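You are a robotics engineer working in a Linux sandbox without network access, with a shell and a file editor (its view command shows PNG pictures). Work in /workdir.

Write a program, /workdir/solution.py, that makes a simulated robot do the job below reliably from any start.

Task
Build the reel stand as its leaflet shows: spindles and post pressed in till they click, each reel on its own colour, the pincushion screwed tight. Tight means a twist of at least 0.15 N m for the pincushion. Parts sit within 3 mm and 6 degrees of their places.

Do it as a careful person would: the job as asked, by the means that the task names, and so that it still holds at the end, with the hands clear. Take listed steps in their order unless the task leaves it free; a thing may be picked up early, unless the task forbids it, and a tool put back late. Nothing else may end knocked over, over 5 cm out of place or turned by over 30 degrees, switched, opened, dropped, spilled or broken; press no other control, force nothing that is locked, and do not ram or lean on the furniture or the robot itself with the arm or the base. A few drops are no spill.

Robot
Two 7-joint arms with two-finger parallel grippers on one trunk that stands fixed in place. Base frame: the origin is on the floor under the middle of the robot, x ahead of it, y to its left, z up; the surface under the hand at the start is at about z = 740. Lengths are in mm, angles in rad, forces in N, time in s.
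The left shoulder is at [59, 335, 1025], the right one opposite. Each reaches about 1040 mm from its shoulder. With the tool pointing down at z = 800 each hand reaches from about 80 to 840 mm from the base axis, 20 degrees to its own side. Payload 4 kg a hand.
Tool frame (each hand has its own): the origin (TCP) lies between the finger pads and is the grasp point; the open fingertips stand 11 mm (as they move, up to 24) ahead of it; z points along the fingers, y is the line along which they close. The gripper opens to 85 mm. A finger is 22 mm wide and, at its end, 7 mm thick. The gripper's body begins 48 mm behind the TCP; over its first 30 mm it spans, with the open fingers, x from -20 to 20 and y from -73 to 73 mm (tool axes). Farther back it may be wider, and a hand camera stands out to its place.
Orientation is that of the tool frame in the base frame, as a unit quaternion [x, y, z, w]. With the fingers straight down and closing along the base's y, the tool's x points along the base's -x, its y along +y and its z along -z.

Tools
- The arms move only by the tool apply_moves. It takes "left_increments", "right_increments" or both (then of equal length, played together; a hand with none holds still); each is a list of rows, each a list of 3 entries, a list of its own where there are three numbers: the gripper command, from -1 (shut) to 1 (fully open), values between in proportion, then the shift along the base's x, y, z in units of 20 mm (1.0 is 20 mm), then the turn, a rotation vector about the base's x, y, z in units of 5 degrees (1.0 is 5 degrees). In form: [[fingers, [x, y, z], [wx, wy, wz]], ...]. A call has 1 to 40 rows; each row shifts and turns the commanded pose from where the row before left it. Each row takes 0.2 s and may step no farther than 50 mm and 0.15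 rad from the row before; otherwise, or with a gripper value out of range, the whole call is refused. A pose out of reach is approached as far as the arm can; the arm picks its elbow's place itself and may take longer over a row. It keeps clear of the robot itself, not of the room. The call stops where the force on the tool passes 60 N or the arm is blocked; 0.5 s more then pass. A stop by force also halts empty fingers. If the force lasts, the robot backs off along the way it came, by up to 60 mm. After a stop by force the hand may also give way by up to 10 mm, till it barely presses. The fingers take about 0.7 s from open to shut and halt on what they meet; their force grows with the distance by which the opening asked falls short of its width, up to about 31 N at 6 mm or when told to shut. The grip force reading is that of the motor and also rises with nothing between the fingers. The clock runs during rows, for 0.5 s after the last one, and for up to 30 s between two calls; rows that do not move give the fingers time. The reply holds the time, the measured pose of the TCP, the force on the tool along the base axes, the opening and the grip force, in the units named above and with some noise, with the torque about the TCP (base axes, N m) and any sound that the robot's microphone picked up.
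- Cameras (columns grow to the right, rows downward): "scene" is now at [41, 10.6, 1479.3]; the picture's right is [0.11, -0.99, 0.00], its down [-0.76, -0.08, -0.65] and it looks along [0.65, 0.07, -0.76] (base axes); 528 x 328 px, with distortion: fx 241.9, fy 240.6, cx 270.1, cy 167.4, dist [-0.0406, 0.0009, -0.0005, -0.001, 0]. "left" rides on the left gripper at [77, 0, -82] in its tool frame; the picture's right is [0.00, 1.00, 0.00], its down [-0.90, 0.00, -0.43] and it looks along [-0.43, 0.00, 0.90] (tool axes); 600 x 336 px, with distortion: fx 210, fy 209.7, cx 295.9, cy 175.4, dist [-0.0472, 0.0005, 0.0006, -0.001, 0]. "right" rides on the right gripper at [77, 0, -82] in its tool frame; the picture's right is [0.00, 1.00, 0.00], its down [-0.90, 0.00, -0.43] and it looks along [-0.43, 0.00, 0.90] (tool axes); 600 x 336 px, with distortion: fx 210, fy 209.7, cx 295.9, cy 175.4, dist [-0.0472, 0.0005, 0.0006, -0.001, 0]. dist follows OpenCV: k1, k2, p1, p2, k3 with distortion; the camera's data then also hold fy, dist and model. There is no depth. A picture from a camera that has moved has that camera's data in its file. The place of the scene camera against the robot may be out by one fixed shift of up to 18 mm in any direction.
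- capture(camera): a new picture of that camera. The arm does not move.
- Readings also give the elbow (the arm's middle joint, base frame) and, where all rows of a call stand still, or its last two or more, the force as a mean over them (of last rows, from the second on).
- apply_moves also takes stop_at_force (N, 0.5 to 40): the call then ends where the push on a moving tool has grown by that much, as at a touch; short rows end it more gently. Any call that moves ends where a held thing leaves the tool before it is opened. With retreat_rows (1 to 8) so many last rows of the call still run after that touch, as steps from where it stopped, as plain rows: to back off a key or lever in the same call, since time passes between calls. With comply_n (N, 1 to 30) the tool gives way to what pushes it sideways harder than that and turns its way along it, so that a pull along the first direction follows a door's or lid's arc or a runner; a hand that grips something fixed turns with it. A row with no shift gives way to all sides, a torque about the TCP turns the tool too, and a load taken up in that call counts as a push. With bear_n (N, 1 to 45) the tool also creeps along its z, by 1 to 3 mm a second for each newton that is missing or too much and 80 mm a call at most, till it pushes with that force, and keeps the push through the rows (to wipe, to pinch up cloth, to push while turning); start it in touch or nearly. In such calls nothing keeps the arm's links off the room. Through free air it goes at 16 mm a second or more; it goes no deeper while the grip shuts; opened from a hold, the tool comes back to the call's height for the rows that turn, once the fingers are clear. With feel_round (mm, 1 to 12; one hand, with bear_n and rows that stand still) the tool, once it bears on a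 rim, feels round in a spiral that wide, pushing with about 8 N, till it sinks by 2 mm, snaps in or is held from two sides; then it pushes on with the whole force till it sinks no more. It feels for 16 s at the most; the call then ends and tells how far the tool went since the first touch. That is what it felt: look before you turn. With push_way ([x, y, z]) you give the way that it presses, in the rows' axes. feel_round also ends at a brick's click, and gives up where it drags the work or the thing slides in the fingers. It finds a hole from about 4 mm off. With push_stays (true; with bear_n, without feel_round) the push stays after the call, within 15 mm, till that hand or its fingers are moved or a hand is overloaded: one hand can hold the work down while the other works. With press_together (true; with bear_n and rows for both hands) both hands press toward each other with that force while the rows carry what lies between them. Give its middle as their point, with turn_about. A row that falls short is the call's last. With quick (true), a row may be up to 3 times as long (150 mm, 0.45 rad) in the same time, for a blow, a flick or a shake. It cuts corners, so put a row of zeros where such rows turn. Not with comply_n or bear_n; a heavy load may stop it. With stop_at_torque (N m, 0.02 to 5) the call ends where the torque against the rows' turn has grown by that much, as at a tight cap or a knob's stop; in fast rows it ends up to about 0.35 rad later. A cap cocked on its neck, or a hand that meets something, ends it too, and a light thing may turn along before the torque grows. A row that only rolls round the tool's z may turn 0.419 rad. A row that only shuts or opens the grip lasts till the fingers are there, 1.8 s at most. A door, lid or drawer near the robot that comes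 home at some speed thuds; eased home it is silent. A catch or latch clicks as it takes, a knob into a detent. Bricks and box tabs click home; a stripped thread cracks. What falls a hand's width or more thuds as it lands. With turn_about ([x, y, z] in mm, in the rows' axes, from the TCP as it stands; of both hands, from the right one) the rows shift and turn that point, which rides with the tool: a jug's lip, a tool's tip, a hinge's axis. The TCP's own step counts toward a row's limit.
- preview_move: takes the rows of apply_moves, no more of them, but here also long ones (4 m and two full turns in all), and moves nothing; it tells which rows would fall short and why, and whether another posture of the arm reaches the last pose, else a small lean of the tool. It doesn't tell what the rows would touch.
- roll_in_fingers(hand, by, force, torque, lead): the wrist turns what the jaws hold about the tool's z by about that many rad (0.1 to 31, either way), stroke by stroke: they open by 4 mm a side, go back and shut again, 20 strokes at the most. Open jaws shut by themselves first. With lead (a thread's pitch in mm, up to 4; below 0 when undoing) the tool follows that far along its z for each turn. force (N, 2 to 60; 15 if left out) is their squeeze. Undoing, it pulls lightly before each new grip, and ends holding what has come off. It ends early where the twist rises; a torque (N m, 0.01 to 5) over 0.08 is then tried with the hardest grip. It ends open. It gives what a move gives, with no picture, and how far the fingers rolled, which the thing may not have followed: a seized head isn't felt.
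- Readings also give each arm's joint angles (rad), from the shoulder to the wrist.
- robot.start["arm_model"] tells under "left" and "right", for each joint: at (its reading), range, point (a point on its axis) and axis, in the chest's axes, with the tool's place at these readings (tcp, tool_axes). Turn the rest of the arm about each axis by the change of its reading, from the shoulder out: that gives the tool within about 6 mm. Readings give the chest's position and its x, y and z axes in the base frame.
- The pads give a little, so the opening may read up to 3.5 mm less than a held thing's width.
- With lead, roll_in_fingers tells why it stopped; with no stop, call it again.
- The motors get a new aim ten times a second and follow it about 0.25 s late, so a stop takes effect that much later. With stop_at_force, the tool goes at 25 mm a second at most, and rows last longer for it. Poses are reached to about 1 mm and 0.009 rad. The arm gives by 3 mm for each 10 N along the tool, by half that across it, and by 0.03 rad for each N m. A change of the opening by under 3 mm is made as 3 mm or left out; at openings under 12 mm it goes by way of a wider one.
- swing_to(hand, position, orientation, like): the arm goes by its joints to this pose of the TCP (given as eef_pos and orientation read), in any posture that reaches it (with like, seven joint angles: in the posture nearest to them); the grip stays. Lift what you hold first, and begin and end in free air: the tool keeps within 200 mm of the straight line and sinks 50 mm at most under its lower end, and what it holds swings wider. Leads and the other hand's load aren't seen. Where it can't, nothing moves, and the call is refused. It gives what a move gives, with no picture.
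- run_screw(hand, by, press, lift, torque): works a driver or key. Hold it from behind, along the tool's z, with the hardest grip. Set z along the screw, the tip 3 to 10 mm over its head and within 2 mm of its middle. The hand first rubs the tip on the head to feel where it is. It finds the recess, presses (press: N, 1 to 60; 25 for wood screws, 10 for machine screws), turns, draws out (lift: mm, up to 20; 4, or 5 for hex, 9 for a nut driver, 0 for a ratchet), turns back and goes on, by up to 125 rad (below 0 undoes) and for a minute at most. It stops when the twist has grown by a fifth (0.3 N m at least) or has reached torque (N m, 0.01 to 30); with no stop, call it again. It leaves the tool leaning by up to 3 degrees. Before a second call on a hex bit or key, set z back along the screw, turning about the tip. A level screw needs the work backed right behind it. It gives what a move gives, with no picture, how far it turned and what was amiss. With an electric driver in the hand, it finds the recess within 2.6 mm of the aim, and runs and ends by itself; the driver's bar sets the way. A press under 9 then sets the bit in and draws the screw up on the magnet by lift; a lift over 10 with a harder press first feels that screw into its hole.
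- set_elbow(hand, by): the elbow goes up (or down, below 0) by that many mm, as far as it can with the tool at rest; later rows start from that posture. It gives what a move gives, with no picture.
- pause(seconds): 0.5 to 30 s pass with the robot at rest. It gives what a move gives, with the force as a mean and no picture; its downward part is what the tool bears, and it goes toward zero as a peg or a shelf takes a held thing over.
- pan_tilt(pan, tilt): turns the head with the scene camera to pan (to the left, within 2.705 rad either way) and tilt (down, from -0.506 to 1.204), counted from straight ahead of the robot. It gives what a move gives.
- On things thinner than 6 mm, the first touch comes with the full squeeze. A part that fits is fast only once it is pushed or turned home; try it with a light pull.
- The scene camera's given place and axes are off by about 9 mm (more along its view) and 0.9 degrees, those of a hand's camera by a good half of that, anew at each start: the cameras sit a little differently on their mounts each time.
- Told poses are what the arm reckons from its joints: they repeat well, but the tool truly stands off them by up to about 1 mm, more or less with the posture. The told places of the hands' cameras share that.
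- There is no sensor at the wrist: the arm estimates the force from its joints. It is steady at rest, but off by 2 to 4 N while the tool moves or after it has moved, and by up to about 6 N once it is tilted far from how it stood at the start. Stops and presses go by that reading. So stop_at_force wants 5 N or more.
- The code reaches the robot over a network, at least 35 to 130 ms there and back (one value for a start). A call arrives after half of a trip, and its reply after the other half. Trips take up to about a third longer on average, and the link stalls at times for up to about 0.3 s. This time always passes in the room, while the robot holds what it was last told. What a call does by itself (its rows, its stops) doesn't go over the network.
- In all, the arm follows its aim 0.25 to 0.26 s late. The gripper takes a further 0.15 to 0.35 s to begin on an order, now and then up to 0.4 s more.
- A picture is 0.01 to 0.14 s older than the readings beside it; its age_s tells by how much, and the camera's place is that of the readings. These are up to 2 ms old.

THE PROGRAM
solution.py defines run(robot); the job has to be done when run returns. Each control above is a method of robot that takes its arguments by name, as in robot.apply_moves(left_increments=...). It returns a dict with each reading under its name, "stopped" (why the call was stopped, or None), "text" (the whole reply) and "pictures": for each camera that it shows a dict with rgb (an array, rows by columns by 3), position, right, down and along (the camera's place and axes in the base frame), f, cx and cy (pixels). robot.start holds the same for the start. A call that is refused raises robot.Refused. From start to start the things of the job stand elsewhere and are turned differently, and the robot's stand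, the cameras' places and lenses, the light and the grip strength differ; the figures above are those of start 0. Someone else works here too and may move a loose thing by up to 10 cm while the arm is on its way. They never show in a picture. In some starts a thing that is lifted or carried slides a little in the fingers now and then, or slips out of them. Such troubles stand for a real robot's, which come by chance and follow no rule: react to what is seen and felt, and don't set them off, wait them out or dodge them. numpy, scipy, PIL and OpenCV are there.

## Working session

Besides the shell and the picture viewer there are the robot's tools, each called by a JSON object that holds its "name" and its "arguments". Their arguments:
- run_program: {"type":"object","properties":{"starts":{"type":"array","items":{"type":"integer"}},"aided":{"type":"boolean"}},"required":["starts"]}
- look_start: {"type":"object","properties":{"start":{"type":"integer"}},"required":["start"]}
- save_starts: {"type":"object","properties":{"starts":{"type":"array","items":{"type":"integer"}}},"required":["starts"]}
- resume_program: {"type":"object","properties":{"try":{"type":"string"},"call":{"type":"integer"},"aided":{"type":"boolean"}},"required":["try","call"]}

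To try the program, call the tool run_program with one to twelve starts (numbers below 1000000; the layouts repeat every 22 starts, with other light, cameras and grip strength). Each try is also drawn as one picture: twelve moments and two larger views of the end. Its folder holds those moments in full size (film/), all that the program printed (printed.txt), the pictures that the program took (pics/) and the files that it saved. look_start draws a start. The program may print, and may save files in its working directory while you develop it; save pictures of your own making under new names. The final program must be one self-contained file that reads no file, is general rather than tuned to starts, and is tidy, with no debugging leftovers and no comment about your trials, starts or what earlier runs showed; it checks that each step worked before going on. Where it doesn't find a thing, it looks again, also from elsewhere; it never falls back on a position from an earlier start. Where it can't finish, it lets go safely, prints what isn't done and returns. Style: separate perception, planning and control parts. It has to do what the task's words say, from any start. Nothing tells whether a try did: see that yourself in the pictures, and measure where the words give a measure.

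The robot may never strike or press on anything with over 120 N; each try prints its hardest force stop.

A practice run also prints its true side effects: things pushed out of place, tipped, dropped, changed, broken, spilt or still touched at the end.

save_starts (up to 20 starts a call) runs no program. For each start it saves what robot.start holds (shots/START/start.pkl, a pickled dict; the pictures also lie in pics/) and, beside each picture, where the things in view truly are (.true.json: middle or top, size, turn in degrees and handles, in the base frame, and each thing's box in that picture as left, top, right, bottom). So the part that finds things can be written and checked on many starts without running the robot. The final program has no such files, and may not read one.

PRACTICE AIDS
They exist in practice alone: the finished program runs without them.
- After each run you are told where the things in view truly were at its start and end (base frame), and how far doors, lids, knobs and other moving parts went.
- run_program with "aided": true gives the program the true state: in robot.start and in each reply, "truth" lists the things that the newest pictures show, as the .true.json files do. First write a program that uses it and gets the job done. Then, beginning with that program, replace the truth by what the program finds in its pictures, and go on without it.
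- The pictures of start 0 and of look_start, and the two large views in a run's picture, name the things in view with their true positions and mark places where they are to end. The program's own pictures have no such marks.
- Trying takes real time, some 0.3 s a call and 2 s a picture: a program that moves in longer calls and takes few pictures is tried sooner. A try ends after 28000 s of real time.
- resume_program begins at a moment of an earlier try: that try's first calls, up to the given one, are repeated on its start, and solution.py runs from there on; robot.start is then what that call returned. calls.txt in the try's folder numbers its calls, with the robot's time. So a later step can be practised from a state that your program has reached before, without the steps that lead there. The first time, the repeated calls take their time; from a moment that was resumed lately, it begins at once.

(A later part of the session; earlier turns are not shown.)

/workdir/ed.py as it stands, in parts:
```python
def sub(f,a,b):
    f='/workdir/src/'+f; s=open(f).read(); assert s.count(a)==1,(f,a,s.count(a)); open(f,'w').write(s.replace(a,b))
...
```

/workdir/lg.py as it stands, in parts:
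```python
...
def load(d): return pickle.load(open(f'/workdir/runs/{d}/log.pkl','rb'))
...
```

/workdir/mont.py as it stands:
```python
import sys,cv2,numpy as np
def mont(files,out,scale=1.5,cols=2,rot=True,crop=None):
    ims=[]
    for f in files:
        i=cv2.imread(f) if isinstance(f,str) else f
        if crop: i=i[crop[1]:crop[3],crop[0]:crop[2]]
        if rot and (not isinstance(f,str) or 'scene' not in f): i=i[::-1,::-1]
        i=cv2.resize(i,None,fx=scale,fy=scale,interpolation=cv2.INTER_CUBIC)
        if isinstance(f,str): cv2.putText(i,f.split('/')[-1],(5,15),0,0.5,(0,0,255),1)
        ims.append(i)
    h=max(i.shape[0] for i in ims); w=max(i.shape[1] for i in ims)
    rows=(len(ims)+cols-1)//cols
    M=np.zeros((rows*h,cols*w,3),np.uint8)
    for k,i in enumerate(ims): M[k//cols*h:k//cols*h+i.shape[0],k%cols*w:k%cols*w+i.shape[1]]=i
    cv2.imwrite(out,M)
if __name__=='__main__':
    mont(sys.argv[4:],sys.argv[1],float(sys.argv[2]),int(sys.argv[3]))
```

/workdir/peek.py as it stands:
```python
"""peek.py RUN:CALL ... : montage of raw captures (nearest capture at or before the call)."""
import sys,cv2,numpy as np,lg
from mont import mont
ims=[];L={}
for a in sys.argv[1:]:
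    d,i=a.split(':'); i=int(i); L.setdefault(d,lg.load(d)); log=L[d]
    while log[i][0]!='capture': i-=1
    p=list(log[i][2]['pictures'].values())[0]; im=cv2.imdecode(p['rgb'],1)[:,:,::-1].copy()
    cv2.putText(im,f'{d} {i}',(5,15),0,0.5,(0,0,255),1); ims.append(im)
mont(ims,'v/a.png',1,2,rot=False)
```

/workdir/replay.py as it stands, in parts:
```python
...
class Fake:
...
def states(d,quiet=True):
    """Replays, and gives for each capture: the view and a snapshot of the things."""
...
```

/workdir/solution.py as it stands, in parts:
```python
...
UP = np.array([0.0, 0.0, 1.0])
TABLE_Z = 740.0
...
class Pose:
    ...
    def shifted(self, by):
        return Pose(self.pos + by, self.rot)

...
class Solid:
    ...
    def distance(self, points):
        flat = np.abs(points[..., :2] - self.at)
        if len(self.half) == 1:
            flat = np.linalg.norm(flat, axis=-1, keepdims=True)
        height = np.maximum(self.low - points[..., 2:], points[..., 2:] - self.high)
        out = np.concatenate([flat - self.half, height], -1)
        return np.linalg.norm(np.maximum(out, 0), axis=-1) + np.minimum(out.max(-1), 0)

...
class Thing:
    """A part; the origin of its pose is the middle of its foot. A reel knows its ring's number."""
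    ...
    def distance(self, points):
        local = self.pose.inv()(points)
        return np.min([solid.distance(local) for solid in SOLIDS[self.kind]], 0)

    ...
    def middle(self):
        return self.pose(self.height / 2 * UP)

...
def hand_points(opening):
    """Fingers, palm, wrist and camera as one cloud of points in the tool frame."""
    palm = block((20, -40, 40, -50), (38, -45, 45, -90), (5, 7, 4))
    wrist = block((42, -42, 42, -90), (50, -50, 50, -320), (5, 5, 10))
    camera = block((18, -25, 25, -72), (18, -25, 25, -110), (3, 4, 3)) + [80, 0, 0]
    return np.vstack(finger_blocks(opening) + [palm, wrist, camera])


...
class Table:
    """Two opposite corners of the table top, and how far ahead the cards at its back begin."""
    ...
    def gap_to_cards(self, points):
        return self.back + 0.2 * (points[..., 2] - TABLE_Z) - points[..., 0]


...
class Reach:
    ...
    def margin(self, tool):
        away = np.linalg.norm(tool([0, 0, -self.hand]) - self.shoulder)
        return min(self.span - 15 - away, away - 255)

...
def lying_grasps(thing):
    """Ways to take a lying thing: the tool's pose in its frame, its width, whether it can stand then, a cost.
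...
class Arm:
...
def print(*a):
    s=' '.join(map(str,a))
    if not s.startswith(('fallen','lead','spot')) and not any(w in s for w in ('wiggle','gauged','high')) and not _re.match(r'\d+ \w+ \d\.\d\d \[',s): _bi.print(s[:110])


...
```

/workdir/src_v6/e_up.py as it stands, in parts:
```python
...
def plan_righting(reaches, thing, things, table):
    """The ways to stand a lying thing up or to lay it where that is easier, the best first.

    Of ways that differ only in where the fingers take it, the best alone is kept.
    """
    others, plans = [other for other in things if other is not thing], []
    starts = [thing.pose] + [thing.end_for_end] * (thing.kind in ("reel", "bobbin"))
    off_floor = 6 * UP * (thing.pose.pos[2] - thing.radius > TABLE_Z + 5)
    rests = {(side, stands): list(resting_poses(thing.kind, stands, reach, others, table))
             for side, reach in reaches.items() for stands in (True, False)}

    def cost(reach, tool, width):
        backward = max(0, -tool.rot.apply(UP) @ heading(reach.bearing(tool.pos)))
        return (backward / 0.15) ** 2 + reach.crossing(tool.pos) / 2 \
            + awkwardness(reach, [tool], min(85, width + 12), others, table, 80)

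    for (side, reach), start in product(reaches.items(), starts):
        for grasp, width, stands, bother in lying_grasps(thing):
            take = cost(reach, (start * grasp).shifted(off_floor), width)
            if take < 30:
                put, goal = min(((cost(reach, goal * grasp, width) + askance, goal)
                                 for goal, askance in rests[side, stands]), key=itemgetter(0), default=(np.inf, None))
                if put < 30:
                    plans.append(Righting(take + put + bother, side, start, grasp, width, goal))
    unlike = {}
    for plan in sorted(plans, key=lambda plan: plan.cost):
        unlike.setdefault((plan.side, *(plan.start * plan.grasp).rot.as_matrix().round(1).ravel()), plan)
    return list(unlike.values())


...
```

```bash
cd /workdir && cat src/d_parts.py; cat runs/064_start7711/printed.txt; cat replay.py
```

```text
# ======================================================================================
# Perception: the parts
# ======================================================================================

RACK_HOLES = np.outer(np.arange(6) - 2.5, [RACK_PITCH, 0, 0])
RACK_RIM = corners(1, RACK_TOP) * [122, 20, 1]
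OUTLINES = {
    "base": [circle(21.3, BASE_TOP, "vivid", hole, 24) for hole in HOLES]
            + [circle(105, BASE_TOP, "dull", count=90)],
    "rack": [line(RACK_RIM[k - 1], RACK_RIM[k], "blue", 8 if k % 2 else 30) for k in range(4)],
    "spindle": [circle(2.1, SPINDLE_LENGTH, "green", count=16)],
    "reel": [circle(18, REEL_HEIGHT), circle(5, REEL_HEIGHT, "dark", count=24)],
    "post": square(14, POST_SHOULDER) + square(8, POST_NECK - 1.5, count=5) + square(14, 0)
            + uprights(14, 0, POST_SHOULDER) + uprights(8, POST_SHOULDER, POST_NECK, 3)
            + [circle(3, POST_HEIGHT, count=12)],
    "disc": [circle(52, DISC_PLATE, count=48)] + square(8.5, DISC_HEIGHT, "dark", 5)
            + [circle(1.7, DISC_HEIGHT, "green", pin, 10) for pin in PINS],
    "bobbin": [circle(10.5, BOBBIN_HEIGHT), circle(3.2, BOBBIN_HEIGHT, "dark", count=18)],
    "cushion": [Dome(22.3, 17, CUSHION_RIM, "pink")],
}
FOOT_OUTLINES = {
    "spindle": [circle(4, 2, "brass", count=32)],
    "reel": [circle(18, 0, "wood")],
    "bobbin": [circle(10.5, 0, "light")],
}
LYING_OUTLINES = {
    "spindle": flanks(4.2, 0, SPINDLE_LENGTH, "brass") + flanks(4, 0, SPINDLE_LENGTH, "green", 37)
               + [line((-4, 2, 2), (-4, -2, 2), "green", 10), line((-4, -2, 73), (-4, 2, 73), "green", 10)],
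    "reel": flanks(16.5, FLANGE, REEL_HEIGHT - FLANGE)
            + [circle(18, z, count=24) for z in (0, FLANGE, REEL_HEIGHT - FLANGE, REEL_HEIGHT)],
    "post": OUTLINES["post"],
    "bobbin": flanks(10, 0, BOBBIN_HEIGHT, "blue") + [circle(10.3, z, count=24) for z in (0, BOBBIN_HEIGHT)],
    "cushion": OUTLINES["cushion"] + flanks(22, 0, CUSHION_RIM) + [circle(22, z) for z in (0, 20)],
}
SYMMETRY = {"base": 60, "rack": 180, "post": 90, "disc": 90}
LEANS = (18, 25, 33)  # how steeply a long thing may lie, propped up at one end
SURE = 0.45  # the share of an outline that has to be met
FAIR = 0.3  # the same where the outline is faint, or so close that its edges are soft
PLAIN = 0.6  # and where other things have a like outline


def lightness(rgb):
    return rgb.mean(-1)


def blueness(rgb):
    return rgb[..., 2].copy()


def greyness(rgb):
    return rgb.min(-1) / (rgb.max(-1) + 0.05)


def pinkness(rgb):
    return np.minimum(rgb[..., 0] - rgb[..., 1], 2 * (rgb[..., 2] - rgb[..., 1]))


def yellowness(rgb):
    return rgb[..., 1] - rgb[..., 2]


def dyedness(rgb):
    """How far a colour is from that of wood, whatever the light on it."""
    return np.linalg.norm(rgb / (rgb.sum(-1, keepdims=True) + 0.05) - WOOD / WOOD.sum(), axis=-1).astype(np.float32)


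def nearest_views(views, point, count, things=()):
    """The views that show a point from closest by."""
    good = [view for view in views if view.shows(point + around(5, 5), things).mean() > 0.7]
    return sorted(good, key=lambda view: np.linalg.norm(view.camera.pos - point))[:count]


def settle(views, thing, reach, things=(), swing=0):
    """Fits a thing at rest to the views, up to reach mm and swing degrees from its pose.

    Gives the pose and the share of the outline that was met.
    """
    edges, pose = (LYING_OUTLINES if thing.lies else OUTLINES)[thing.kind], thing.pose
    others, turns = [other for other in things if other is not thing], thing.lies or thing.kind in SYMMETRY
    shifts, best = around(reach, 1.0 if reach < 7 or thing.kind == "spindle" else 1.5), -np.inf
    for angle in np.arange(-swing, swing + 1, 5.0) if turns else [0.0]:
        tried = thing.pose.turned(turn(angle), thing.middle)
        scores = edge_scores(views, edges, tried, shifts, others, thing.kind)
        if scores.max() > best:
            best, pose = scores.max(), tried.shifted(shifts[scores.argmax()])
    ways = play((3, 3, 0), (0, 0, 4 * turns))
    return fit(views, edges, pose, ways, 2.5, others, thing.kind, pose(thing.height / 2 * UP))


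def find_in_place(view, part, things):
    """The pose of a part if the view shows it where it was left, else None.

    A reel has to be seen at a slant: from straight above, the bare ring has its outline too.
    """
    sight = view.camera.pos - part.top
    if part.kind == "reel" and np.hypot(*sight[:2]) < 0.2 * sight[2]:
        return None
    pose, met = settle([view], part, 3, things)
    there = met > (PLAIN if part.kind == "reel" else SURE) and np.linalg.norm(pose.pos - part.pose.pos) < 4
    print("doubt", part.kind, np.round(pose.pos - part.pose.pos, 1), round(met, 2)) if not there else 0  # DEBUG
    return pose if there else None


def floors(things):
    """What a thing may come to rest on, with the height above the table: None is the table itself."""
    tops = [(thing, thing.pose(SOLIDS[thing.kind][0].high * UP)[2] - TABLE_Z)
            for thing in things if thing.kind in ("base", "disc")]
    return [(None, 0.0)] + tops


def settle_fallen(views, thing, things):
    """Fits a fallen thing to views from several sides; a long one may be propped up at one end."""
    others, (x, y, _) = [other for other in things if other is not thing], thing.pose.rot.apply(UP)
    yaw = np.degrees(np.arctan2(y, x))

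    def laid(height, lean, along=0.0):
        return lying(thing.kind, np.r_[thing.middle[:2], TABLE_Z + height] + along * heading(yaw), yaw, lean)

    fits = [settle(views, laid(height, 0, along), 12, others, 10) for floor, height in floors(others)
            if not floor or floor.distance(thing.middle) < thing.radius + 10
            for along in ((0, -16, 16) if floor else (0,))]
    flat = max(met for _, met in fits)
    for lean in np.outer(LEANS, (1, -1)).ravel() if thing.kind in ("spindle", "post") else ():
        pose, _ = settle(views, laid(0, lean), 12, others, 10)
        ways = np.vstack([play((3, 3, 4), (0, 0, 4)), play(swing=(0, 6, 0), axes=pose.rot)])
        pose, met = fit(views, LYING_OUTLINES[thing.kind], pose, ways, 3, others, thing.kind, laid(0, lean).middle)
        if met > flat + 0.12 and Thing(thing.kind, pose).propped:
            fits.append((pose, met))
    print("fallen", [(round(p.tilt), round(m, 2)) for p, m in fits])  # DEBUG
    return max(fits, key=itemgetter(1))


def spot_standing(views, kind, floor):
    """Places at a height above the table that look like a standing thing of that kind.

    Gives each as a thing, a score, and how far off its place and turn may be.
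    """
    chart = Chart(2.0)

    def stands_out(height, *rings):
        return chart.standing_out(views, floor + height, *rings)

    def fills(height, *spot):
        return chart.filling(views, floor + height, *spot)

    if kind == "reel":
        score = np.minimum(stands_out(REEL_HEIGHT, lightness, (7, 16), (0, 3.5), 0.3),
                           2 * stands_out(REEL_HEIGHT, blueness, (8, 16), (20, 26), 0.1))
    elif kind == "bobbin":
        score = np.minimum(stands_out(BOBBIN_HEIGHT, greyness, (4, 9), (14, 20), 0.3),
                           stands_out(BOBBIN_HEIGHT, lightness, (5, 9), (0, 2), 0.15))
    elif kind == "disc":
        score = stands_out(DISC_HEIGHT, lightness, (20, 48), (0, 7), 0.1)
        if not floor:
            score = np.minimum(score, stands_out(DISC_PLATE, vividness, (57, 66), (20, 48), 0.25))
    elif kind == "cushion":
        score = stands_out(CUSHION_RIM + 3, pinkness, (0, 20), (25, 32), 0.7)
    elif kind == "post":
        tip = stands_out(POST_NECK + 5, greyness, (0, 3), (7, 13), 0.2) * fills(POST_NECK + 7, greyness, 2, 0.5, 0.7)
        score = tip * fills(POST_NECK - 13, greyness, 5, 0.62, 0.52) * fills(75, dyedness, 11, 0.12, 0.08)
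    else:
        return []
    return [(Thing(kind, upright(place + floor * UP)), score, 4, 45)
            for place, score in chart.peaks(score, 0.4, 1.6 * Thing(kind, upright(UP)).radius)]


def spot_lying(views, kind, floor):
    """The same for a thing that lies on its side."""
    chart = Chart(2.0)
    stands_out = partial(chart.standing_out, views, floor + SOLIDS[kind][0].half[0])
    if kind in ("reel", "bobbin"):
        score = stands_out(dyedness, (0, 14), (23, 29), 0.12) if kind == "reel" \
            else stands_out(greyness, (0, 6), (14, 20), 0.3)
        return [(lying(kind, place + floor * UP, 0), s, 4, 90) for place, s in chart.peaks(score, 0.4, 30)]
    if kind == "cushion":
        score = stands_out(pinkness, (0, 12), (24, 30), 0.7)
        return [(lying(kind, place - 10 * heading(yaw) + floor * UP, yaw), s, 6, 20)
                for place, s in chart.peaks(score, 0.4, 40) for yaw in range(0, 360, 45)]
    if kind not in LYING_OUTLINES:
        return []
    rings = (yellowness, (0, 2), (6, 10), 0.25, 34) if kind == "spindle" else (blueness, (0, 11), (17, 22), 0.22, 34)
    found = []
    for place, score, yaw in chart.best_of({yaw: stands_out(*rings, yaw) for yaw in np.arange(0, 180, 7.5)}, 0.4, 40):
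        ways = [(yaw, 0)] if kind == "spindle" else [(yaw, 17), (yaw + 180, 17)]
        found += [(lying(kind, place + neck * heading(way) + floor * UP, way), score, 6, 5) for way, neck in ways]
    return found


def spot_leaning(views, kind, floor):
    """The same for a spindle that lies with one end on the table and the other up on something."""
    if kind != "spindle" or floor:
        return []
    chart, scores = Chart(2.0), {}
    axis = np.outer(np.linspace(5, SPINDLE_LENGTH - 5, 7), UP)
    for lean in LEANS:
        points = lying(kind, np.zeros(3), 0, lean).pose(axis)
        layers = [chart.standing_out(views, height, yellowness, (0, 2), (6, 10), 0.17) for height in points[:, 2]]
        scores |= {(yaw, lean): chart.gather(layers, turn(yaw).apply(points)) for yaw in np.arange(0, 360, 7.5)}
    return [(lying(kind, place, *way), score, 5, 5) for place, score, way in chart.best_of(scores, 0.4, 15)]


def find_things(views, kind, count, table, known, thorough):
    """Up to count things of a kind, clear of the known ones.

    They stand on the table. Where too few plainly do, a thorough search goes on to things that
    have fallen over or landed on the base or the disc.
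    """
    found = {}
    for (floor, height), spot in product(floors(known), (spot_standing, spot_lying, spot_leaning)):
        for thing, score, reach, swing in spot(views, kind, height):
            inset = floor.radius - np.hypot(*(thing.middle - floor.middle)[:2]) if floor \
                else table.inset(thing.middle) + (0 if thing.lies else 25)
            if inset > 0 and not any(overlap(thing, other) for other in known if other is not floor):
                thing.pose, met = settle(nearest_views(views, thing.top, 3, known), thing, reach, known, swing)
                if DBG is not None: DBG.append((thing, score, met))  # DEBUG
                if met > (FAIR if kind == "post" and not thing.lies else SURE):
                    found[thing] = met * score * (1 if inset > 17 else 0.5)
        if not thorough or sum(worth > 0.6 for worth in found.values()) >= count:
            break
    things = []
    for thing in sorted(found, key=found.get, reverse=True):
        if not any(overlap(thing, other) for other in things):
            things.append(thing)
    return things[:count]


DBG = None  # DEBUG
def overlap(thing, other):
    return other.distance(thing.middle if thing.lies else thing.pose(8 * UP)) < 0.6 * thing.radius


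def find_rack(views):
    """The block that holds the spindles, found by its row of holes, or None."""
    chart = Chart(2.0)
    holes = chart.standing_out(views, RACK_TOP, blueness, (8, 16), (0, 4), 0.25)
    pose, _ = chart.pattern(holes, RACK_HOLES, range(-90, 90, 1), 0.45)
    if pose is None:
        return None
    rack = Thing("rack", pose)
    rack.pose, met = settle(nearest_views(views, rack.top, 3), rack, 4)
    return rack if met > SURE else None


def rack_seats(rack):
    return [upright(foot) for foot in rack.pose(RACK_HOLES + RACK_FLOOR * UP)]


def find_spindles(views, rack, count, table, known, thorough):
    """The spindles in the rack, whose holes don't show black, and any that lie about."""
    def filled(spindle):
        mouth = spindle.pose((RACK_TOP - RACK_FLOOR) * UP)
        return np.median([view.sample(view.project(mouth + around(1.5, 1.5)))[:, 0].mean()
                          for view in nearest_views(views, mouth, 3)] or 0)

    standing = sorted((Thing("spindle", seat) for seat in rack_seats(rack)), key=filled, reverse=True)[:count]
    doubtful = sum(filled(spindle) < 0.34 for spindle in standing)
    fallen = find_things(views, "spindle", doubtful, table, known, True) if doubtful and thorough else []
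    return standing[:count - len(fallen)] + fallen


def settle_spindle(view, spindle, reach):
    """The pose of a spindle in the rack, leaning in its hole as its top shows, and the share met."""
    standing = Thing("spindle", upright(spindle.pose.pos))
    pose, met = settle([view], standing, reach)
    hole = standing.pose(10 * UP)
    return standing.pose.turned(tipping(pose(SPINDLE_LENGTH * UP) - hole), hole), met


def dome_first(views, spindle, carried):
    """The pose of a lying spindle with its domed end as its top.

    The sheen fades sooner at the dome than at the flat foot. In doubt it has toppled the way it
    was carried.
    """
    along = np.arange(SPINDLE_LENGTH - 7, SPINDLE_LENGTH + 6, 0.25)
    strip = plane(np.arange(-3, 3.1, 0.5), along, 0)[..., [2, 0, 1]]

    def fading(view, pose):
        _, green, blue = np.diff(view.sample(view.project(pose(strip))).mean(0), axis=0).T
        outline, sheen = (np.average(along[1:], weights=np.maximum(step, 1e-6) ** 3) for step in (blue, -green))
        return outline - sheen

    pose, other = spindle.pose, spindle.end_for_end
    lead = np.median([fading(view, pose) - fading(view, other) for view in views])
    print("lead", round(lead, 2), round(pose.rot.apply(UP) @ carried / np.linalg.norm(carried), 2))  # DEBUG
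    return pose if lead + 0.3 * pose.rot.apply(UP) @ carried / np.linalg.norm(carried) > 0 else other


def shows_dome(view, spindle):
    """Whether a spindle's top, seen from close by, has a dome's small bright spot; the flat foot has none."""
    spots = spindle.top + around(7, 0.5)[:, None]
    inner, outer = (view.sample(view.project(spots + circle(r, 0, count=12).points))[..., 1] for r in (1, 3.5))
    print("spot", round(float((inner.mean(1) - outer.max(1)).max()), 2))  # DEBUG
    return (inner.mean(1) - outer.max(1)).max() > 0.17


def hue(rgb):
    red, green, blue = rgb
    return np.degrees(np.arctan2(np.sqrt(3) * (green - blue), 2 * red - green - blue))


def seen_hue(views, points, things):
    """The hue of the more vivid half of what the views show at these points."""
    rgb = np.vstack([view.sample(view.project(points))[view.shows(points, things)] for view in views])
    purity = 1 - greyness(rgb)
    return hue(np.median(rgb[purity >= np.median(purity)], 0)) if len(rgb) > 5 else np.nan


def thread_hues(views, base):
    """The hue of the thread that belongs on each ring; from orange to green it is redder than the paint."""
    paint = np.array([seen_hue(views, hole + circle(14, BASE_TOP).points, []) for hole in base(HOLES)])
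    return paint - np.interp(paint, (3, 33, 52, 120, 180), (0, 13, 9, 10, 0))


def name_reels(views, reels, hues, free, things):
    """Gives each reel the number of one of the free rings, unless another ring's hue is clearly nearer."""
    thread = np.vstack([circle(16.5, z).points for z in (14, 20, 26, 32)])
    own = np.array([seen_hue(views, reel.pose(thread), things) for reel in reels])
    apart = np.nan_to_num(abs(wrap(own[:, None] - hues)), nan=90.0)
    alike = apart < apart.min(1, keepdims=True) + 10
    costs = np.where(alike, np.log1p((apart / 6) ** 2), 20)
    for reel, k in zip(*linear_sum_assignment(costs[:, free])):
        if alike[reel, free[k]]:
            reels[reel].ring = free[k]


def align_with_tenon(views, base):
    """The base's pose, turned by whole ring steps so that its axes are those of the square tenon."""
    near = nearest_views(views, base(TENON_TOP * UP), 4)
    edges = square(7, TENON_TOP, "light") + square(8.3, BASE_TOP, "dark")

    def score(pose):
        return sum(edge_scores([view], edges, pose, around(1.5, 0.5), kind="base").max() for view in near)

    return max((base.turned(turn(angle), base.pos) for angle in (0, 60, 120)), key=score)


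@dataclass
class Table:
    """Two opposite corners of the table top, and how far ahead the cards at its back begin."""
    low: np.ndarray
    high: np.ndarray
    back: float

    def inset(self, place):
        """How far a place lies inside the table's edges."""
        return min(*(place[:2] - self.low), *(self.high - place[:2]))

    def gap_to_cards(self, points):
        return self.back + 0.2 * (points[..., 2] - TABLE_Z) - points[..., 0]


def find_table(views, base):
    chart = Chart(3.0)
    wood = paper = seen = 0
    for view in views:
        rgb, valid = chart.lay(view, 0, view.rgb)
        shares = rgb / (rgb[..., :1] + 1e-3)
        wood = wood + valid * (abs(shares - WOOD / WOOD[0]).max(-1) < 0.1)
        paper = paper + valid * (greyness(rgb) > 0.65)
        seen = seen + valid
    wood, paper = (ndimage.binary_opening(a > 0.5 * seen, np.ones((4, 4))) for a in (wood, paper))
    patches = ndimage.label(ndimage.binary_closing(wood, np.ones((3, 3))))[0]
    near = np.hypot(chart.xs[:, None] - base.pos[0], chart.ys - base.pos[1]) < 200
    rows, columns = np.nonzero(np.isin(patches, np.unique(patches[near & wood])) & wood)
    top = np.stack([chart.xs[rows], chart.ys[columns]], -1)
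    cards = paper & (chart.xs[:, None] > base.pos[0] + 90) & (abs(chart.ys - base.pos[1]) < 330)
    back = chart.xs[cards.sum(1) > 15]
    return Table(top.min(0), top.max(0), back.min() if len(back) else np.inf)


def stand_outline(eye, base, mounted):
    """The edges of the base and of the parts on it, in the base's frame."""
    edges = list(OUTLINES["base"])
    for part in mounted:
        local = base.pose.inv() * part.pose
        for edge in (edge.seen_from(part.pose.inv()(eye)) for edge in OUTLINES[part.kind]):
            edges.append(replace(edge, points=local(edge.points), tangents=local.rot.apply(edge.tangents)))
    return edges


def fit_stand(views, base, mounted, others, turns=(0,), shift=np.zeros(3)):
    """The pose of the base by its own outline and those of the parts on it, and the share met.

    It may have moved by about that shift, and turned by about one of the turns.
    """
    edges, fits = stand_outline(views[0].camera.pos, base, mounted), []
    for angle in turns:
        stand = [replace(part, pose=part.pose.turned(turn(angle), base.pose.pos).shifted(shift))
                 for part in [base] + mounted]
        fits.append(fit(views, edges, stand[0].pose, play((3, 3, 1), (0, 0, 3)), 5, stand + others))
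        if fits[-1][1] > 0.7:
            break
    return max(fits, key=lambda found: found[1])


def find_stand(views, base, mounted):
    """The pose of the base after it may have been pushed aside, and the share met."""
    chart = Chart(3.0)
    rim = chart.standing_out(views, BASE_TOP, vividness, (108, 118), (96, 103), 0.2)
    rim[np.hypot(chart.xs[:, None] - base.pose.pos[0], chart.ys - base.pose.pos[1]) > 130] = 0
    shifts = [np.zeros(3)] + [(place - base.pose.pos) * [1, 1, 0] for place, _ in chart.peaks(rim, 0.2, 12)[:2]]
    turns = sorted(np.arange(-24, 25, 6), key=abs)
    fits = [fit_stand(views, base, mounted, [], turns, shift) for shift in shifts] if views else []
    return max(fits, key=lambda found: found[1], default=(base.pose, 0.0))


def fit_held(view, kind, hold, gauged):
    """How a held thing sits in the fingers: its pose in the tool frame and the share met.

    Unless it has just been gauged, it may have slid down between the pads; it may also have swung
    about the line on which they close. Either is believed only where it explains the picture
    clearly better.
    """
    edges = OUTLINES[kind] + FOOT_OUTLINES.get(kind, [])
    pivot, level = view.tool(PAD_MIDDLE), turn(view.tool.yaw)
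    ways = play((0.7, 0.5, 0.4), (0.5, 1, 0.3), level)
    refine = partial(fit, [view], edges, ways=ways, reach=2, kind=kind, pivot=pivot)
    slides = np.array([(x, 0, z) for x in np.arange(-4, 4.5) for z in np.arange(-2 if gauged else -26, 3.0)])
    best = -np.inf
    for swing in np.arange(-14, 15, 2.0):
        swung = (view.tool * hold).turned(Rotation.from_rotvec(level.apply([0, np.radians(swing), 0])), pivot)
        scores = edge_scores([view], edges, swung, level.apply(slides), kind=kind)
        scores -= 0.05 * np.linalg.norm(slides / [1.2, 1, 7], axis=1) + 0.02 * abs(swing)
        if scores.max() > best:
            best, slid = scores.max(), swung.shifted(level.apply(slides[scores.argmax()]))
    kept, moved = refine(view.tool * hold), refine(slid)
    pose, met = moved if moved[1] > kept[1] + 0.15 else kept
    return view.tool.inv() * pose, met


Looking again: the spindle has left the fingers
  at 36
66 inspect spindle [852. 192. 744.] 0.61
95 inspect spindle [852. 192. 744.] 0.69
127 inspect spindle [852. 192. 744.] 0.71
156 inspect spindle [852. 192. 744.] 0.73
183 inspect spindle [852. 192. 744.] 0.74
209 inspect spindle [852. 192. 744.] 0.73
Looking again: no spindle stands in sight
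  at 209
237 inspect spindle [852. 192. 744.] 0.81
Looking again: no spindle stands in sight
  at 237
277 inspect spindle [852. 191. 744.] 0.78
Looking again: no spindle stands in sight
  at 277
300 inspect spindle [852. 192. 744.] 0.86
Looking again: no spindle stands in sight
  at 300
327 inspect spindle [852. 192. 744.] 0.83
Looking again: no spindle stands in sight
  at 327
357 inspect spindle [852. 192. 744.] 0.86
Looking again: no spindle stands in sight
  at 357
385 inspect spindle [852. 192. 744.] 0.89
Looking again: no spindle stands in sight
  at 385
Stopped: the spindle couldn't be fitted. Not done: 1 x spindle, 6 x reel, 1 x post, 1 x disc, 4 x bobbin, 1 x 
"""Replays a recorded try against the solution.py that was run (or the current one)."""
import importlib.util,cv2,sys,pickle
from lg import load
class End(BaseException): pass
class Fake:
    class Refused(Exception): pass
    def __init__(s,log,until=None):
        s.log=log; s.i=0; s.start=s.dec(log[0][2]); s.until=until or len(log)
    def dec(s,r):
        r=dict(r)
        if 'pictures' in r: r['pictures']={c:{**p,'rgb':cv2.imdecode(p['rgb'],1)} for c,p in r['pictures'].items()}
        return r
    def __getattr__(s,name):
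        def call(**kw):
            s.i+=1
            if s.i>=s.until: raise End()
            n,k,r,w=s.log[s.i]
            if n!=name: print('MISMATCH',s.i,n,name); raise End()
            if 'refused' in r: raise s.Refused(r['refused'])
            return s.dec(r)
        return call
def module(d):
    sp=importlib.util.spec_from_file_location('sol',f'/workdir/runs/{d}/solution.py'); m=importlib.util.module_from_spec(sp); sys.modules['sol']=m; sp.loader.exec_module(m); return m
def states(d,quiet=True):
    """Replays, and gives for each capture: the view and a snapshot of the things."""
    import os,io,contextlib
    f=f'/workdir/runs/{d}/states.pkl'
    if os.path.exists(f): return pickle.load(open(f,'rb'))
    m=module(d); fake=Fake(load(d)); out={}
    b=m.Builder(fake); look=m.Arm.look
    P=lambda p:(p.pos.copy(),p.rot.as_quat())
    T=lambda t:t and (t.kind,P(t.pose),t.ring)
    def spy(arm,*a,**k):
        v=look(arm,*a,**k)
        out[fake.i]=dict(side=arm.side,tool=P(arm.pose),opening=arm.opening,mount=arm.mount.copy(),held=T(arm.held),base=T(b.base),rack=T(b.rack),loose=[T(t) for t in b.loose],mounted=[T(t) for t in b.mounted],where=fake.log[fake.i][3],table=b.table and ((b.table.low,b.table.high,b.table.back) if hasattr(b.table,'low') else (b.table.outline[:,0].min(0),b.table.outline[:,0].max(0),b.table.back)),hues=b.hues)
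        return v
    m.Arm.look=spy
    with contextlib.redirect_stdout(io.StringIO()):
        try: b.build()
        except End: pass
        except Exception as e: print('EXC',e,file=sys.stderr)
    last={s['side']:s['mount'] for s in out.values()}
    for s in out.values():
        if not s['mount'].any(): s['mount']=last[s['side']]
    if fake.i<len(fake.log)-1: print('replayed only',fake.i,len(fake.log))
    pickle.dump(out,open(f,'wb')); return out
if __name__=='__main__':
    for d in sys.argv[1:]: print(d,len(states(d)))
```

```bash
cd /workdir && cat > t91.py <<'EOF'
import sys,pickle,numpy as np
from replay import *
import solution as S
from solution import *
st=states('064_start7711')
ks=sorted(st)
k=[k for k in ks if k>=67][0]
s=st[k]
P=lambda p:Pose(p[0],Rotation.from_quat(p[1]))
T=lambda t:Thing(t[0],P(t[1]),t[2])
things=[T(s['base']),T(s['rack'])]+[T(t) for t in s['loose']+s['mounted']]
table=Table(*s['table']); print(table)
for t in things: print(t.kind,t.middle.round(),round(t.pose.tilt),t.pose.rot.apply(UP).round(2))
log=load('064_start7711')
class R: start=Fake(log).start
reaches={sd:Arm(R,sd).reach for sd in('left','right')}
print(reaches)
thing=[t for t in things if t.lies][0]
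others=[t for t in things if t is not thing]
for side,reach in reaches.items():
    for g,w,stands,b in lying_grasps(thing):
        tool=thing.pose*g
        pts=tool(hand_points(min(85,w+12)))
        print(side,tool.rot.apply(UP).round(2),w,stands,'margin',round(min(reach.margin(tool),reach.margin(tool.shifted(80*UP)))),'cards',round(table.gap_to_cards(pts).min()),'things',round(min(t.distance(pts).min() for t in others)),'table',round(pts[:,2].min()-TABLE_Z))
EOF
python t91.py; python peek.py 064_start7711:62 064_start7711:64 064_start7711:66 2>&1 | tail -3; python lg.py 064_start7711 56 68 | cut -c1-200
```

```text
replayed only 384 387
base [718.  83. 759.] 0 [0. 0. 1.]
rack [696. 450. 753.] 0 [0. 0. 1.]
disc [ 634. -213.  752.] 0 [0. 0. 1.]
cushion [ 759. -261.  760.] 0 [0. 0. 1.]
reel [703. 276. 763.] 0 [0. 0. 1.]
reel [602. 249. 763.] 0 [0. 0. 1.]
reel [724. 371. 763.] 0 [0. 0. 1.]
reel [569. 148. 763.] 0 [0. 0. 1.]
reel [534. 356. 763.] 0 [0. 0. 1.]
reel [795. 513. 763.] 0 [0. 0. 1.]
bobbin [632. -54. 746.] 0 [0. 0. 1.]
bobbin [589. -56. 746.] 0 [0. 0. 1.]
bobbin [ 823. -160.  746.] 0 [0. 0. 1.]
bobbin [ 778. -171.  746.] 0 [0. 0. 1.]
post [ 736. -105.  804.] 0 [0. 0. 1.]
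spindle [676. 450. 784.] 0 [0. 0. 1.]
spindle [636. 450. 784.] 0 [0. 0. 1.]
spindle [716. 450. 784.] 0 [0. 0. 1.]
spindle [756. 450. 784.] 0 [0. 0. 1.]
spindle [796. 450. 784.] 0 [0. 0. 1.]
spindle [852. 192. 744.] 90 [ 0. -1. -0.]
{'left': Reach(shoulder=array([  60.7,  335.5, 1024.8]), span=np.float64(735.1917286305503), hand=np.float64(3
left [-0.   0.3 -1. ] 8 True margin -115 cards -46 things 28 table 0
left [-0.   0.3 -1. ] 8 True margin -118 cards -46 things 25 table 0
left [-0.   0.3 -1. ] 8 True margin -121 cards -47 things 23 table 0
left [-0.   0.4 -0.9] 8 True margin -128 cards -48 things 24 table 0
left [-0.   0.4 -0.9] 8 True margin -132 cards -48 things 21 table 0
left [-0.   0.4 -0.9] 8 True margin -135 cards -48 things 20 table 0
left [-0.   0.8 -0.6] 8 True margin -175 cards -55 things 8 table 0
left [-0.   0.8 -0.6] 8 True margin -180 cards -55 things 5 table 0
left [-0.   0.8 -0.6] 8 True margin -185 cards -55 things 5 table 0
left [-0.  0. -1.] 8 False margin -95 cards -45 things 34 table 0
left [-0.  0. -1.] 8 False margin -97 cards -45 things 30 table 0
left [-0.  0. -1.] 8 False margin -100 cards -45 things 27 table 0
left [ 0.  -0.3 -0.9] 8 False margin -79 cards -46 things 45 table 0
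left [ 0.  -0.3 -0.9] 8 False margin -79 cards -46 things 38 table 0
left [ 0.  -0.3 -0.9] 8 False margin -80 cards -46 things 32 table 0
left [ 0.  -0.6 -0.8] 8 False margin -74 cards -49 things 47 table 0
left [ 0.  -0.6 -0.8] 8 False margin -74 cards -49 things 40 table 0
left [ 0.  -0.6 -0.8] 8 False margin -73 cards -49 things 35 table 0
left [-0.  0. -1.] 75.0 False margin -93 cards -76 things 31 table 4
left [-0.  0. -1.] 75.0 False margin -93 cards -16 things 31 table 4
left [ 0.3  0.  -1. ] 75.0 False margin -16 cards -50 things 25 table 4
left [-0.3 -0.  -1. ] 75.0 False margin -168 cards -62 things 29 table 4
left [ 0.5  0.  -0.9] 75.0 False margin 62 cards -18 things 16 table 4
left [-0.5 -0.  -0.9] 75.0 False margin -240 cards -145 things 29 table 4
left [ 0.6  0.  -0.8] 75.0 False margin 109 cards -6 things 10 table 3
left [-0.6 -0.  -0.8] 75.0 False margin -283 cards -194 things 29 table 3
left [ 0.8  0.  -0.6] 75.0 False margin 147 cards -3 things 3 table 3
left [-0.8 -0.  -0.6] 75.0 False margin -324 cards -240 things 32 table 3
right [-0.   0.3 -1. ] 8 True margin -189 cards -46 things 28 table 0
right [-0.   0.3 -1. ] 8 True margin -184 cards -46 things 25 table 0
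right [-0.   0.3 -1. ] 8 True margin -180 cards -47 things 23 table 0
right [-0.   0.4 -0.9] 8 True margin -165 cards -48 things 24 table 0
right [-0.   0.4 -0.9] 8 True margin -161 cards -48 things 21 table 0
right [-0.   0.4 -0.9] 8 True margin -157 cards -48 things 20 table 0
right [-0.   0.8 -0.6] 8 True margin -116 cards -55 things 8 table 0
right [-0.   0.8 -0.6] 8 True margin -113 cards -55 things 5 table 0
right [-0.   0.8 -0.6] 8 True margin -110 cards -55 things 5 table 0
right [-0.  0. -1.] 8 False margin -234 cards -45 things 34 table 0
right [-0.  0. -1.] 8 False margin -228 cards -45 things 30 table 0
right [-0.  0. -1.] 8 False margin -223 cards -45 things 27 table 0
right [ 0.  -0.3 -0.9] 8 False margin -298 cards -46 things 45 table 0
right [ 0.  -0.3 -0.9] 8 False margin -292 cards -46 things 38 table 0
right [ 0.  -0.3 -0.9] 8 False margin -286 cards -46 things 32 table 0
right [ 0.  -0.6 -0.8] 8 False margin -345 cards -49 things 47 table 0
right [ 0.  -0.6 -0.8] 8 False margin -338 cards -49 things 40 table 0
right [ 0.  -0.6 -0.8] 8 False margin -332 cards -49 things 35 table 0
right [-0.  0. -1.] 75.0 False margin -235 cards -76 things 31 table 4
right [-0.  0. -1.] 75.0 False margin -235 cards -16 things 31 table 4
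right [ 0.3  0.  -1. ] 75.0 False margin -170 cards -50 things 25 table 4
right [-0.3 -0.  -1. ] 75.0 False margin -301 cards -62 things 29 table 4
right [ 0.5  0.  -0.9] 75.0 False margin -106 cards -18 things 16 table 4
right [-0.5 -0.  -0.9] 75.0 False margin -364 cards -145 things 29 table 4
right [ 0.6  0.  -0.8] 75.0 False margin -70 cards -6 things 10 table 3
right [-0.6 -0.  -0.8] 75.0 False margin -402 cards -194 things 29 table 3
right [ 0.8  0.  -0.6] 75.0 False margin -40 cards -3 things 3 table 3
right [-0.8 -0.  -0.6] 75.0 False margin -439 cards -240 things 32 table 3
56 t117 r 8  p539.8,-439.1,990.8 y0 F0.1,-0.1,1.3 w85.1   stand_up>inspect>use_nearer>use>park>travel>move
57 t118 r 1  p539.8,-440.3,989.7 y0 F-0.3,-0.1,1.4 w85.1   stand_up>inspect>use_nearer>use>park>travel>move
58 t121 l 11  p861.6,222.1,863.5 y-40 F1.0,0.9,0.8 w85.1   stand_up>inspect>look_from>travel>move
59 t122 l 2  p861.7,222.8,820.3 y-40 F1.7,0.4,0.6 w85.1   stand_up>inspect>look_from>travel>move
60 capture left stand_up>inspect>look_from>look
61 t123 l 1  p860.9,222.9,827.6 y-40 F0.8,1.1,-0.8 w85.1   stand_up>inspect>look_from>travel>rise>move
62 t124 l 4  p805.9,200.3,829.1 y-11 F-1.7,0.4,1.4 w85.1   stand_up>inspect>look_from>travel>move
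63 capture left stand_up>inspect>look_from>look
64 t126 l 4  p763.7,175.6,829.1 y20 F0.1,-0.7,1.2 w85.1   stand_up>inspect>look_from>travel>move
65 capture left stand_up>inspect>look_from>look
66 t130 l 2  p763.9,175.8,864.6 y20 F0.5,0.9,1.2 w26.0   take>seize>travel>rise>move
67 t132 l 8  p673.1,449.9,862.6 y1 F0.4,0.8,-1.1 w26.0   take>seize>travel>moveEXC the spindle couldn't be fitted
```

```bash
cd /workdir && ls shots | head -30; ls shots/11 shots/11/pics 2>/dev/null; python - <<'EOF'
import json,glob
for s in (11,):
    for f in glob.glob(f'shots/{s}/**/*scene*.true.json',recursive=True):
        d=json.load(open(f))
        for t in (d if isinstance(d,list) else d.get('things',d)): print(t)
EOF
python peek.py 064_start7711:60 064_start7711:63 064_start7711:65 064_start7711:124
```

```text
0
1
10
11
12
13
14
15
16
17
18
19
2
20
21
22
23
3
4
5
6
7
8
9
shots/11:
pics
start.pkl

shots/11/pics:
000_left.json
000_left.png
000_left.true.json
000_right.json
000_right.png
000_right.true.json
000_scene.json
000_scene.png
000_scene.true.json
{'name': 'reel stand base', 'centre': [717.0, 83.0, 758.0], 'size': [210.0, 210.0, 37.0], 'yaw': 180.0, 'tilt': 0, 'foot_top_z': [740.0, 777.0], 'box': [253, 146, 309, 191]}
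{'name': 'red cotton reel', 'centre': [723.0, 371.0, 763.0], 'size': [36.0, 36.0, 46.0], 'yaw': -155.0, 'tilt': 0, 'foot_top_z': [740.0, 786.0], 'box': [201, 147, 213, 162]}
{'name': 'orange cotton reel', 'centre': [533.0, 356.0, 763.0], 'size': [36.0, 36.0, 46.0], 'yaw': 16.0, 'tilt': 0, 'foot_top_z': [740.0, 786.0], 'box': [187, 186, 200, 203]}
{'name': 'yellow cotton reel', 'centre': [601.0, 249.0, 763.0], 'size': [36.0, 36.0, 46.0], 'yaw': -82.0, 'tilt': 0, 'foot_top_z': [740.0, 786.0], 'box': [224, 175, 235, 191]}
{'name': 'green cotton reel', 'centre': [568.0, 148.0, 763.0], 'size': [36.0, 36.0, 46.0], 'yaw': 157.0, 'tilt': 0, 'foot_top_z': [740.0, 786.0], 'box': [251, 186, 262, 202]}
{'name': 'blue cotton reel', 'centre': [794.0, 513.0, 763.0], 'size': [36.0, 36.0, 46.0], 'yaw': -129.0, 'tilt': 0, 'foot_top_z': [740.0, 786.0], 'box': [179, 136, 185, 146]}
{'name': 'purple cotton reel', 'centre': [702.0, 276.0, 763.0], 'size': [36.0, 36.0, 46.0], 'yaw': -164.0, 'tilt': 0, 'foot_top_z': [740.0, 786.0], 'box': [224, 154, 235, 169]}
{'name': 'bobbin disc', 'centre': [634.0, -214.0, 752.0], 'size': [104.0, 104.0, 24.0], 'yaw': 92.0, 'tilt': 0, 'foot_top_z': [740.0, 763.0], 'box': [347, 183, 378, 209]}
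{'name': 'bobbin', 'centre': [588.0, -56.0, 746.0], 'size': [21.0, 21.0, 12.0], 'yaw': 169.0, 'tilt': 0, 'foot_top_z': [740.0, 751.0], 'box': [314, 197, 320, 204]}
{'name': 'bobbin', 'centre': [822.0, -161.0, 746.0], 'size': [21.0, 21.0, 12.0], 'yaw': 10.0, 'tilt': 0, 'foot_top_z': [740.0, 751.0]}
{'name': 'bobbin', 'centre': [632.0, -54.0, 746.0], 'size': [21.0, 21.0, 12.0], 'yaw': 119.0, 'tilt': 0, 'foot_top_z': [740.0, 751.0], 'box': [314, 186, 320, 193]}
{'name': 'bobbin', 'centre': [778.0, -172.0, 746.0], 'size': [21.0, 21.0, 12.0], 'yaw': -48.0, 'tilt': 0, 'foot_top_z': [740.0, 751.0]}
{'name': 'spindle', 'centre': [595.0, 450.0, 783.0], 'size': [8.0, 8.0, 75.0], 'yaw': -90.0, 'tilt': 0, 'foot_top_z': [746.0, 821.0], 'box': [169, 167, 176, 179]}
{'name': 'spindle', 'centre': [635.0, 450.0, 783.0], 'size': [8.0, 8.0, 75.0], 'yaw': -90.0, 'tilt': 0, 'foot_top_z': [746.0, 821.0], 'box': [174, 158, 180, 170]}
{'name': 'spindle', 'centre': [675.0, 450.0, 783.0], 'size': [8.0, 8.0, 75.0], 'yaw': -90.0, 'tilt': 0, 'foot_top_z': [746.0, 821.0], 'box': [178, 150, 184, 162]}
{'name': 'spindle', 'centre': [715.0, 450.0, 783.0], 'size': [8.0, 8.0, 75.0], 'yaw': -90.0, 'tilt': 0, 'foot_top_z': [746.0, 821.0], 'box': [182, 142, 187, 154]}
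```

View /workdir/v/a.png

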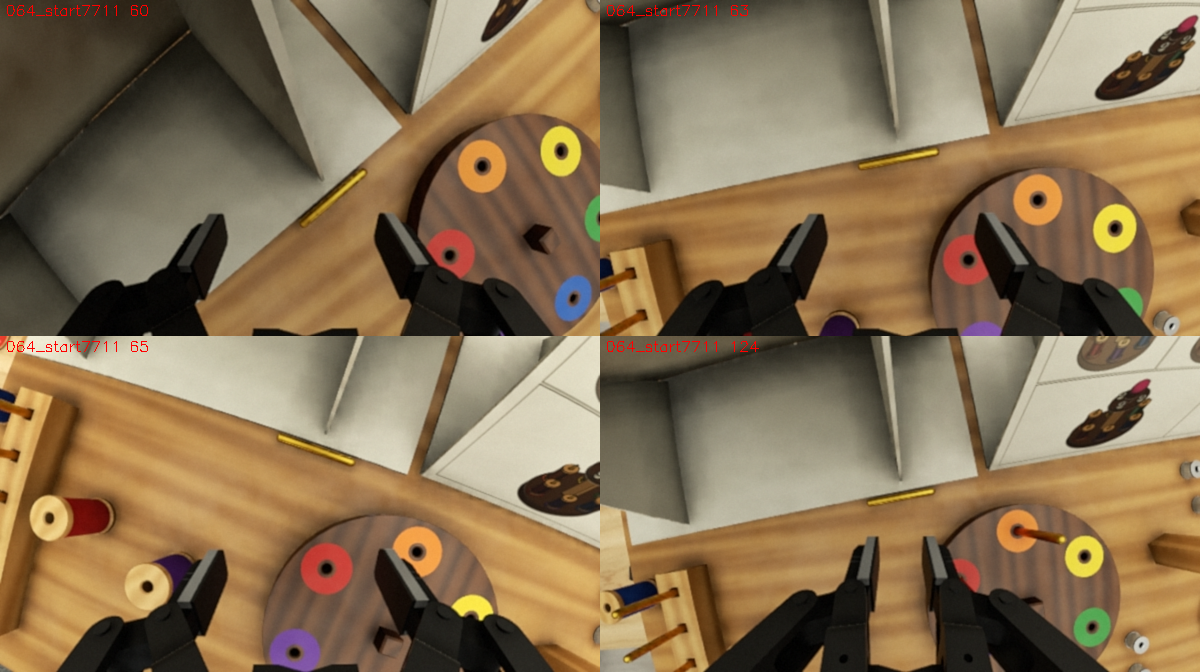

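```bash
cd /workdir && python - <<'EOF'
import cv2,numpy as np
ims=[]
for s in range(0,22):
    im=cv2.imread(f'shots/{s}/pics/000_scene.png')[40:200,130:430]
    cv2.putText(im,str(s),(3,14),0,0.5,(0,0,255),1); ims.append(im)
ims+= [np.zeros_like(ims[0])]*2
cv2.imwrite('v/a.png',np.vstack([np.hstack(ims[i:i+4]) for i in range(0,24,4)]))
EOF
grep -l "Stopped" runs/0[3-6]*/printed.txt | head -60
```

```text
runs/031_start17/printed.txt
runs/031_start18/printed.txt
runs/032_start17/printed.txt
runs/033_start6/printed.txt
runs/033_start7/printed.txt
runs/033_start8/printed.txt
runs/034_start11/printed.txt
runs/034_start13/printed.txt
runs/034_start9/printed.txt
runs/035_start25/printed.txt
runs/036_start25/printed.txt
runs/038_start17/printed.txt
runs/038_start18/printed.txt
runs/038_start5/printed.txt
runs/038_start9/printed.txt
runs/040_start145/printed.txt
runs/040_start549/printed.txt
runs/045_start3317/printed.txt
runs/045_start4400/printed.txt
runs/045_start4401/printed.txt
runs/046_start4401/printed.txt
runs/048_start24/printed.txt
runs/048_start26/printed.txt
runs/048_start27/printed.txt
runs/048_start29/printed.txt
runs/048_start31/printed.txt
runs/049_start26/printed.txt
runs/049_start32/printed.txt
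runs/050_start26/printed.txt
runs/057_start5510/printed.txt
runs/058_start5512/printed.txt
runs/058_start5515/printed.txt
runs/058_start5516/printed.txt
runs/058_start5517/printed.txt
runs/058_start5518/printed.txt
runs/058_start5519/printed.txt
runs/058_start5520/printed.txt
runs/058_start5521/printed.txt
runs/060_start5514/printed.txt
runs/060_start5515/printed.txt
runs/060_start5517/printed.txt
runs/060_start5519/printed.txt
runs/060_start5522/printed.txt
runs/060_start5523/printed.txt
runs/060_start5524/printed.txt
runs/061_start6601/printed.txt
runs/064_start7711/printed.txt
```

View /workdir/v/a.png

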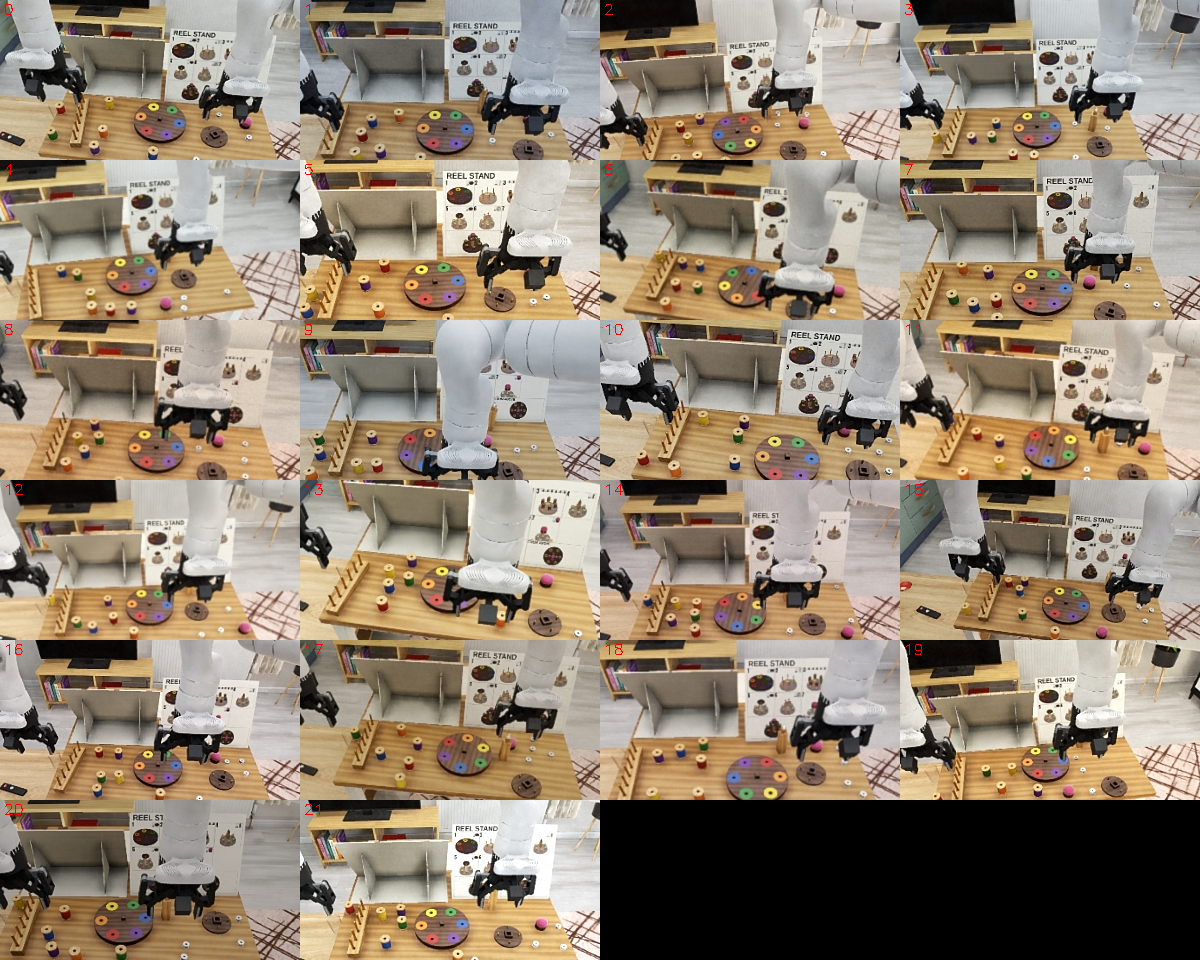

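```bash
cd /workdir && cp -r src src_v7 && python - <<'EOF'
from ed import *
sub('e_up.py','''    Of ways that differ only in where the fingers take it, the best alone is kept.
    """
''','''    Of ways that differ only in where the fingers take it, the best alone is kept. At the cards'
    foot the fingertips may feel their way a little past the thing.
    """
    table = replace(table, back=np.clip(thing.middle[0] + 14, table.back, table.back + 12))
''')
EOF
cat xq.py; cat > xn.py <<'EOF'
_N=6
EOF
python resume.py 064_start7711 35 xn.py; python lg.py 064_start7711 30 38 | cut -c1-200; sed -n 30,40p runs/064_start7711/calls.txt
```

```text
# ---- practice: quieter prints ----
import builtins as _bi, re as _re
def print(*a):
    s=' '.join(map(str,a))
    if not s.startswith(('fallen','lead','spot')) and not any(w in s for w in ('wiggle','gauged','high')) and not _re.match(r'\d+ \w+ \d\.\d\d \[',s): _bi.print(s[:110])
2263 solution.py
30 t58 l 13 [6.0] p593.5,449.4,798.8 y12 F-0.6,-0.1,1.6 w26.0   take>seize>feel_to
31 capture left take>seize>confirm>look
32 t59 l 1  p593.9,449.4,798.7 y12 F-0.7,-0.7,1.7 w7.6   take>seize>grip>set_opening
33 t60 l 3  p594.3,449.1,825.1 y12 F0.0,-0.1,-0.1 w7.6   take>rise>move
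34 t62 l 3  p593.4,448.9,897.1 y12 F-0.1,0.9,2.0 w7.6   put>insert>start_on_seat>aim>travel>rise>move
35 t64 l 11  p758.6,127.7,898.4 y-16 F-1.4,1.4,1.0 w0.0 STOP thud put>insert>start_on_seat>aim>travel>move
36 t65 l 1  p758.5,127.9,898.3 y-16 F-1.2,1.7,1.3 w26.0   let_go>release>set_opening
37 t66 l 2  p758.1,128.1,940.1 y-16 F-0.8,1.1,0.2 w26.0   look_again>sweep_views>rise>move
30 57.7 s apply_moves
31 57.8 s capture
32 59.1 s apply_moves
33 60.4 s apply_moves
34 61.6 s apply_moves
35 64.2 s apply_moves
36 65.4 s apply_moves
37 66.3 s apply_moves
38 69.0 s apply_moves
39 70.5 s apply_moves
40 70.5 s capture
```

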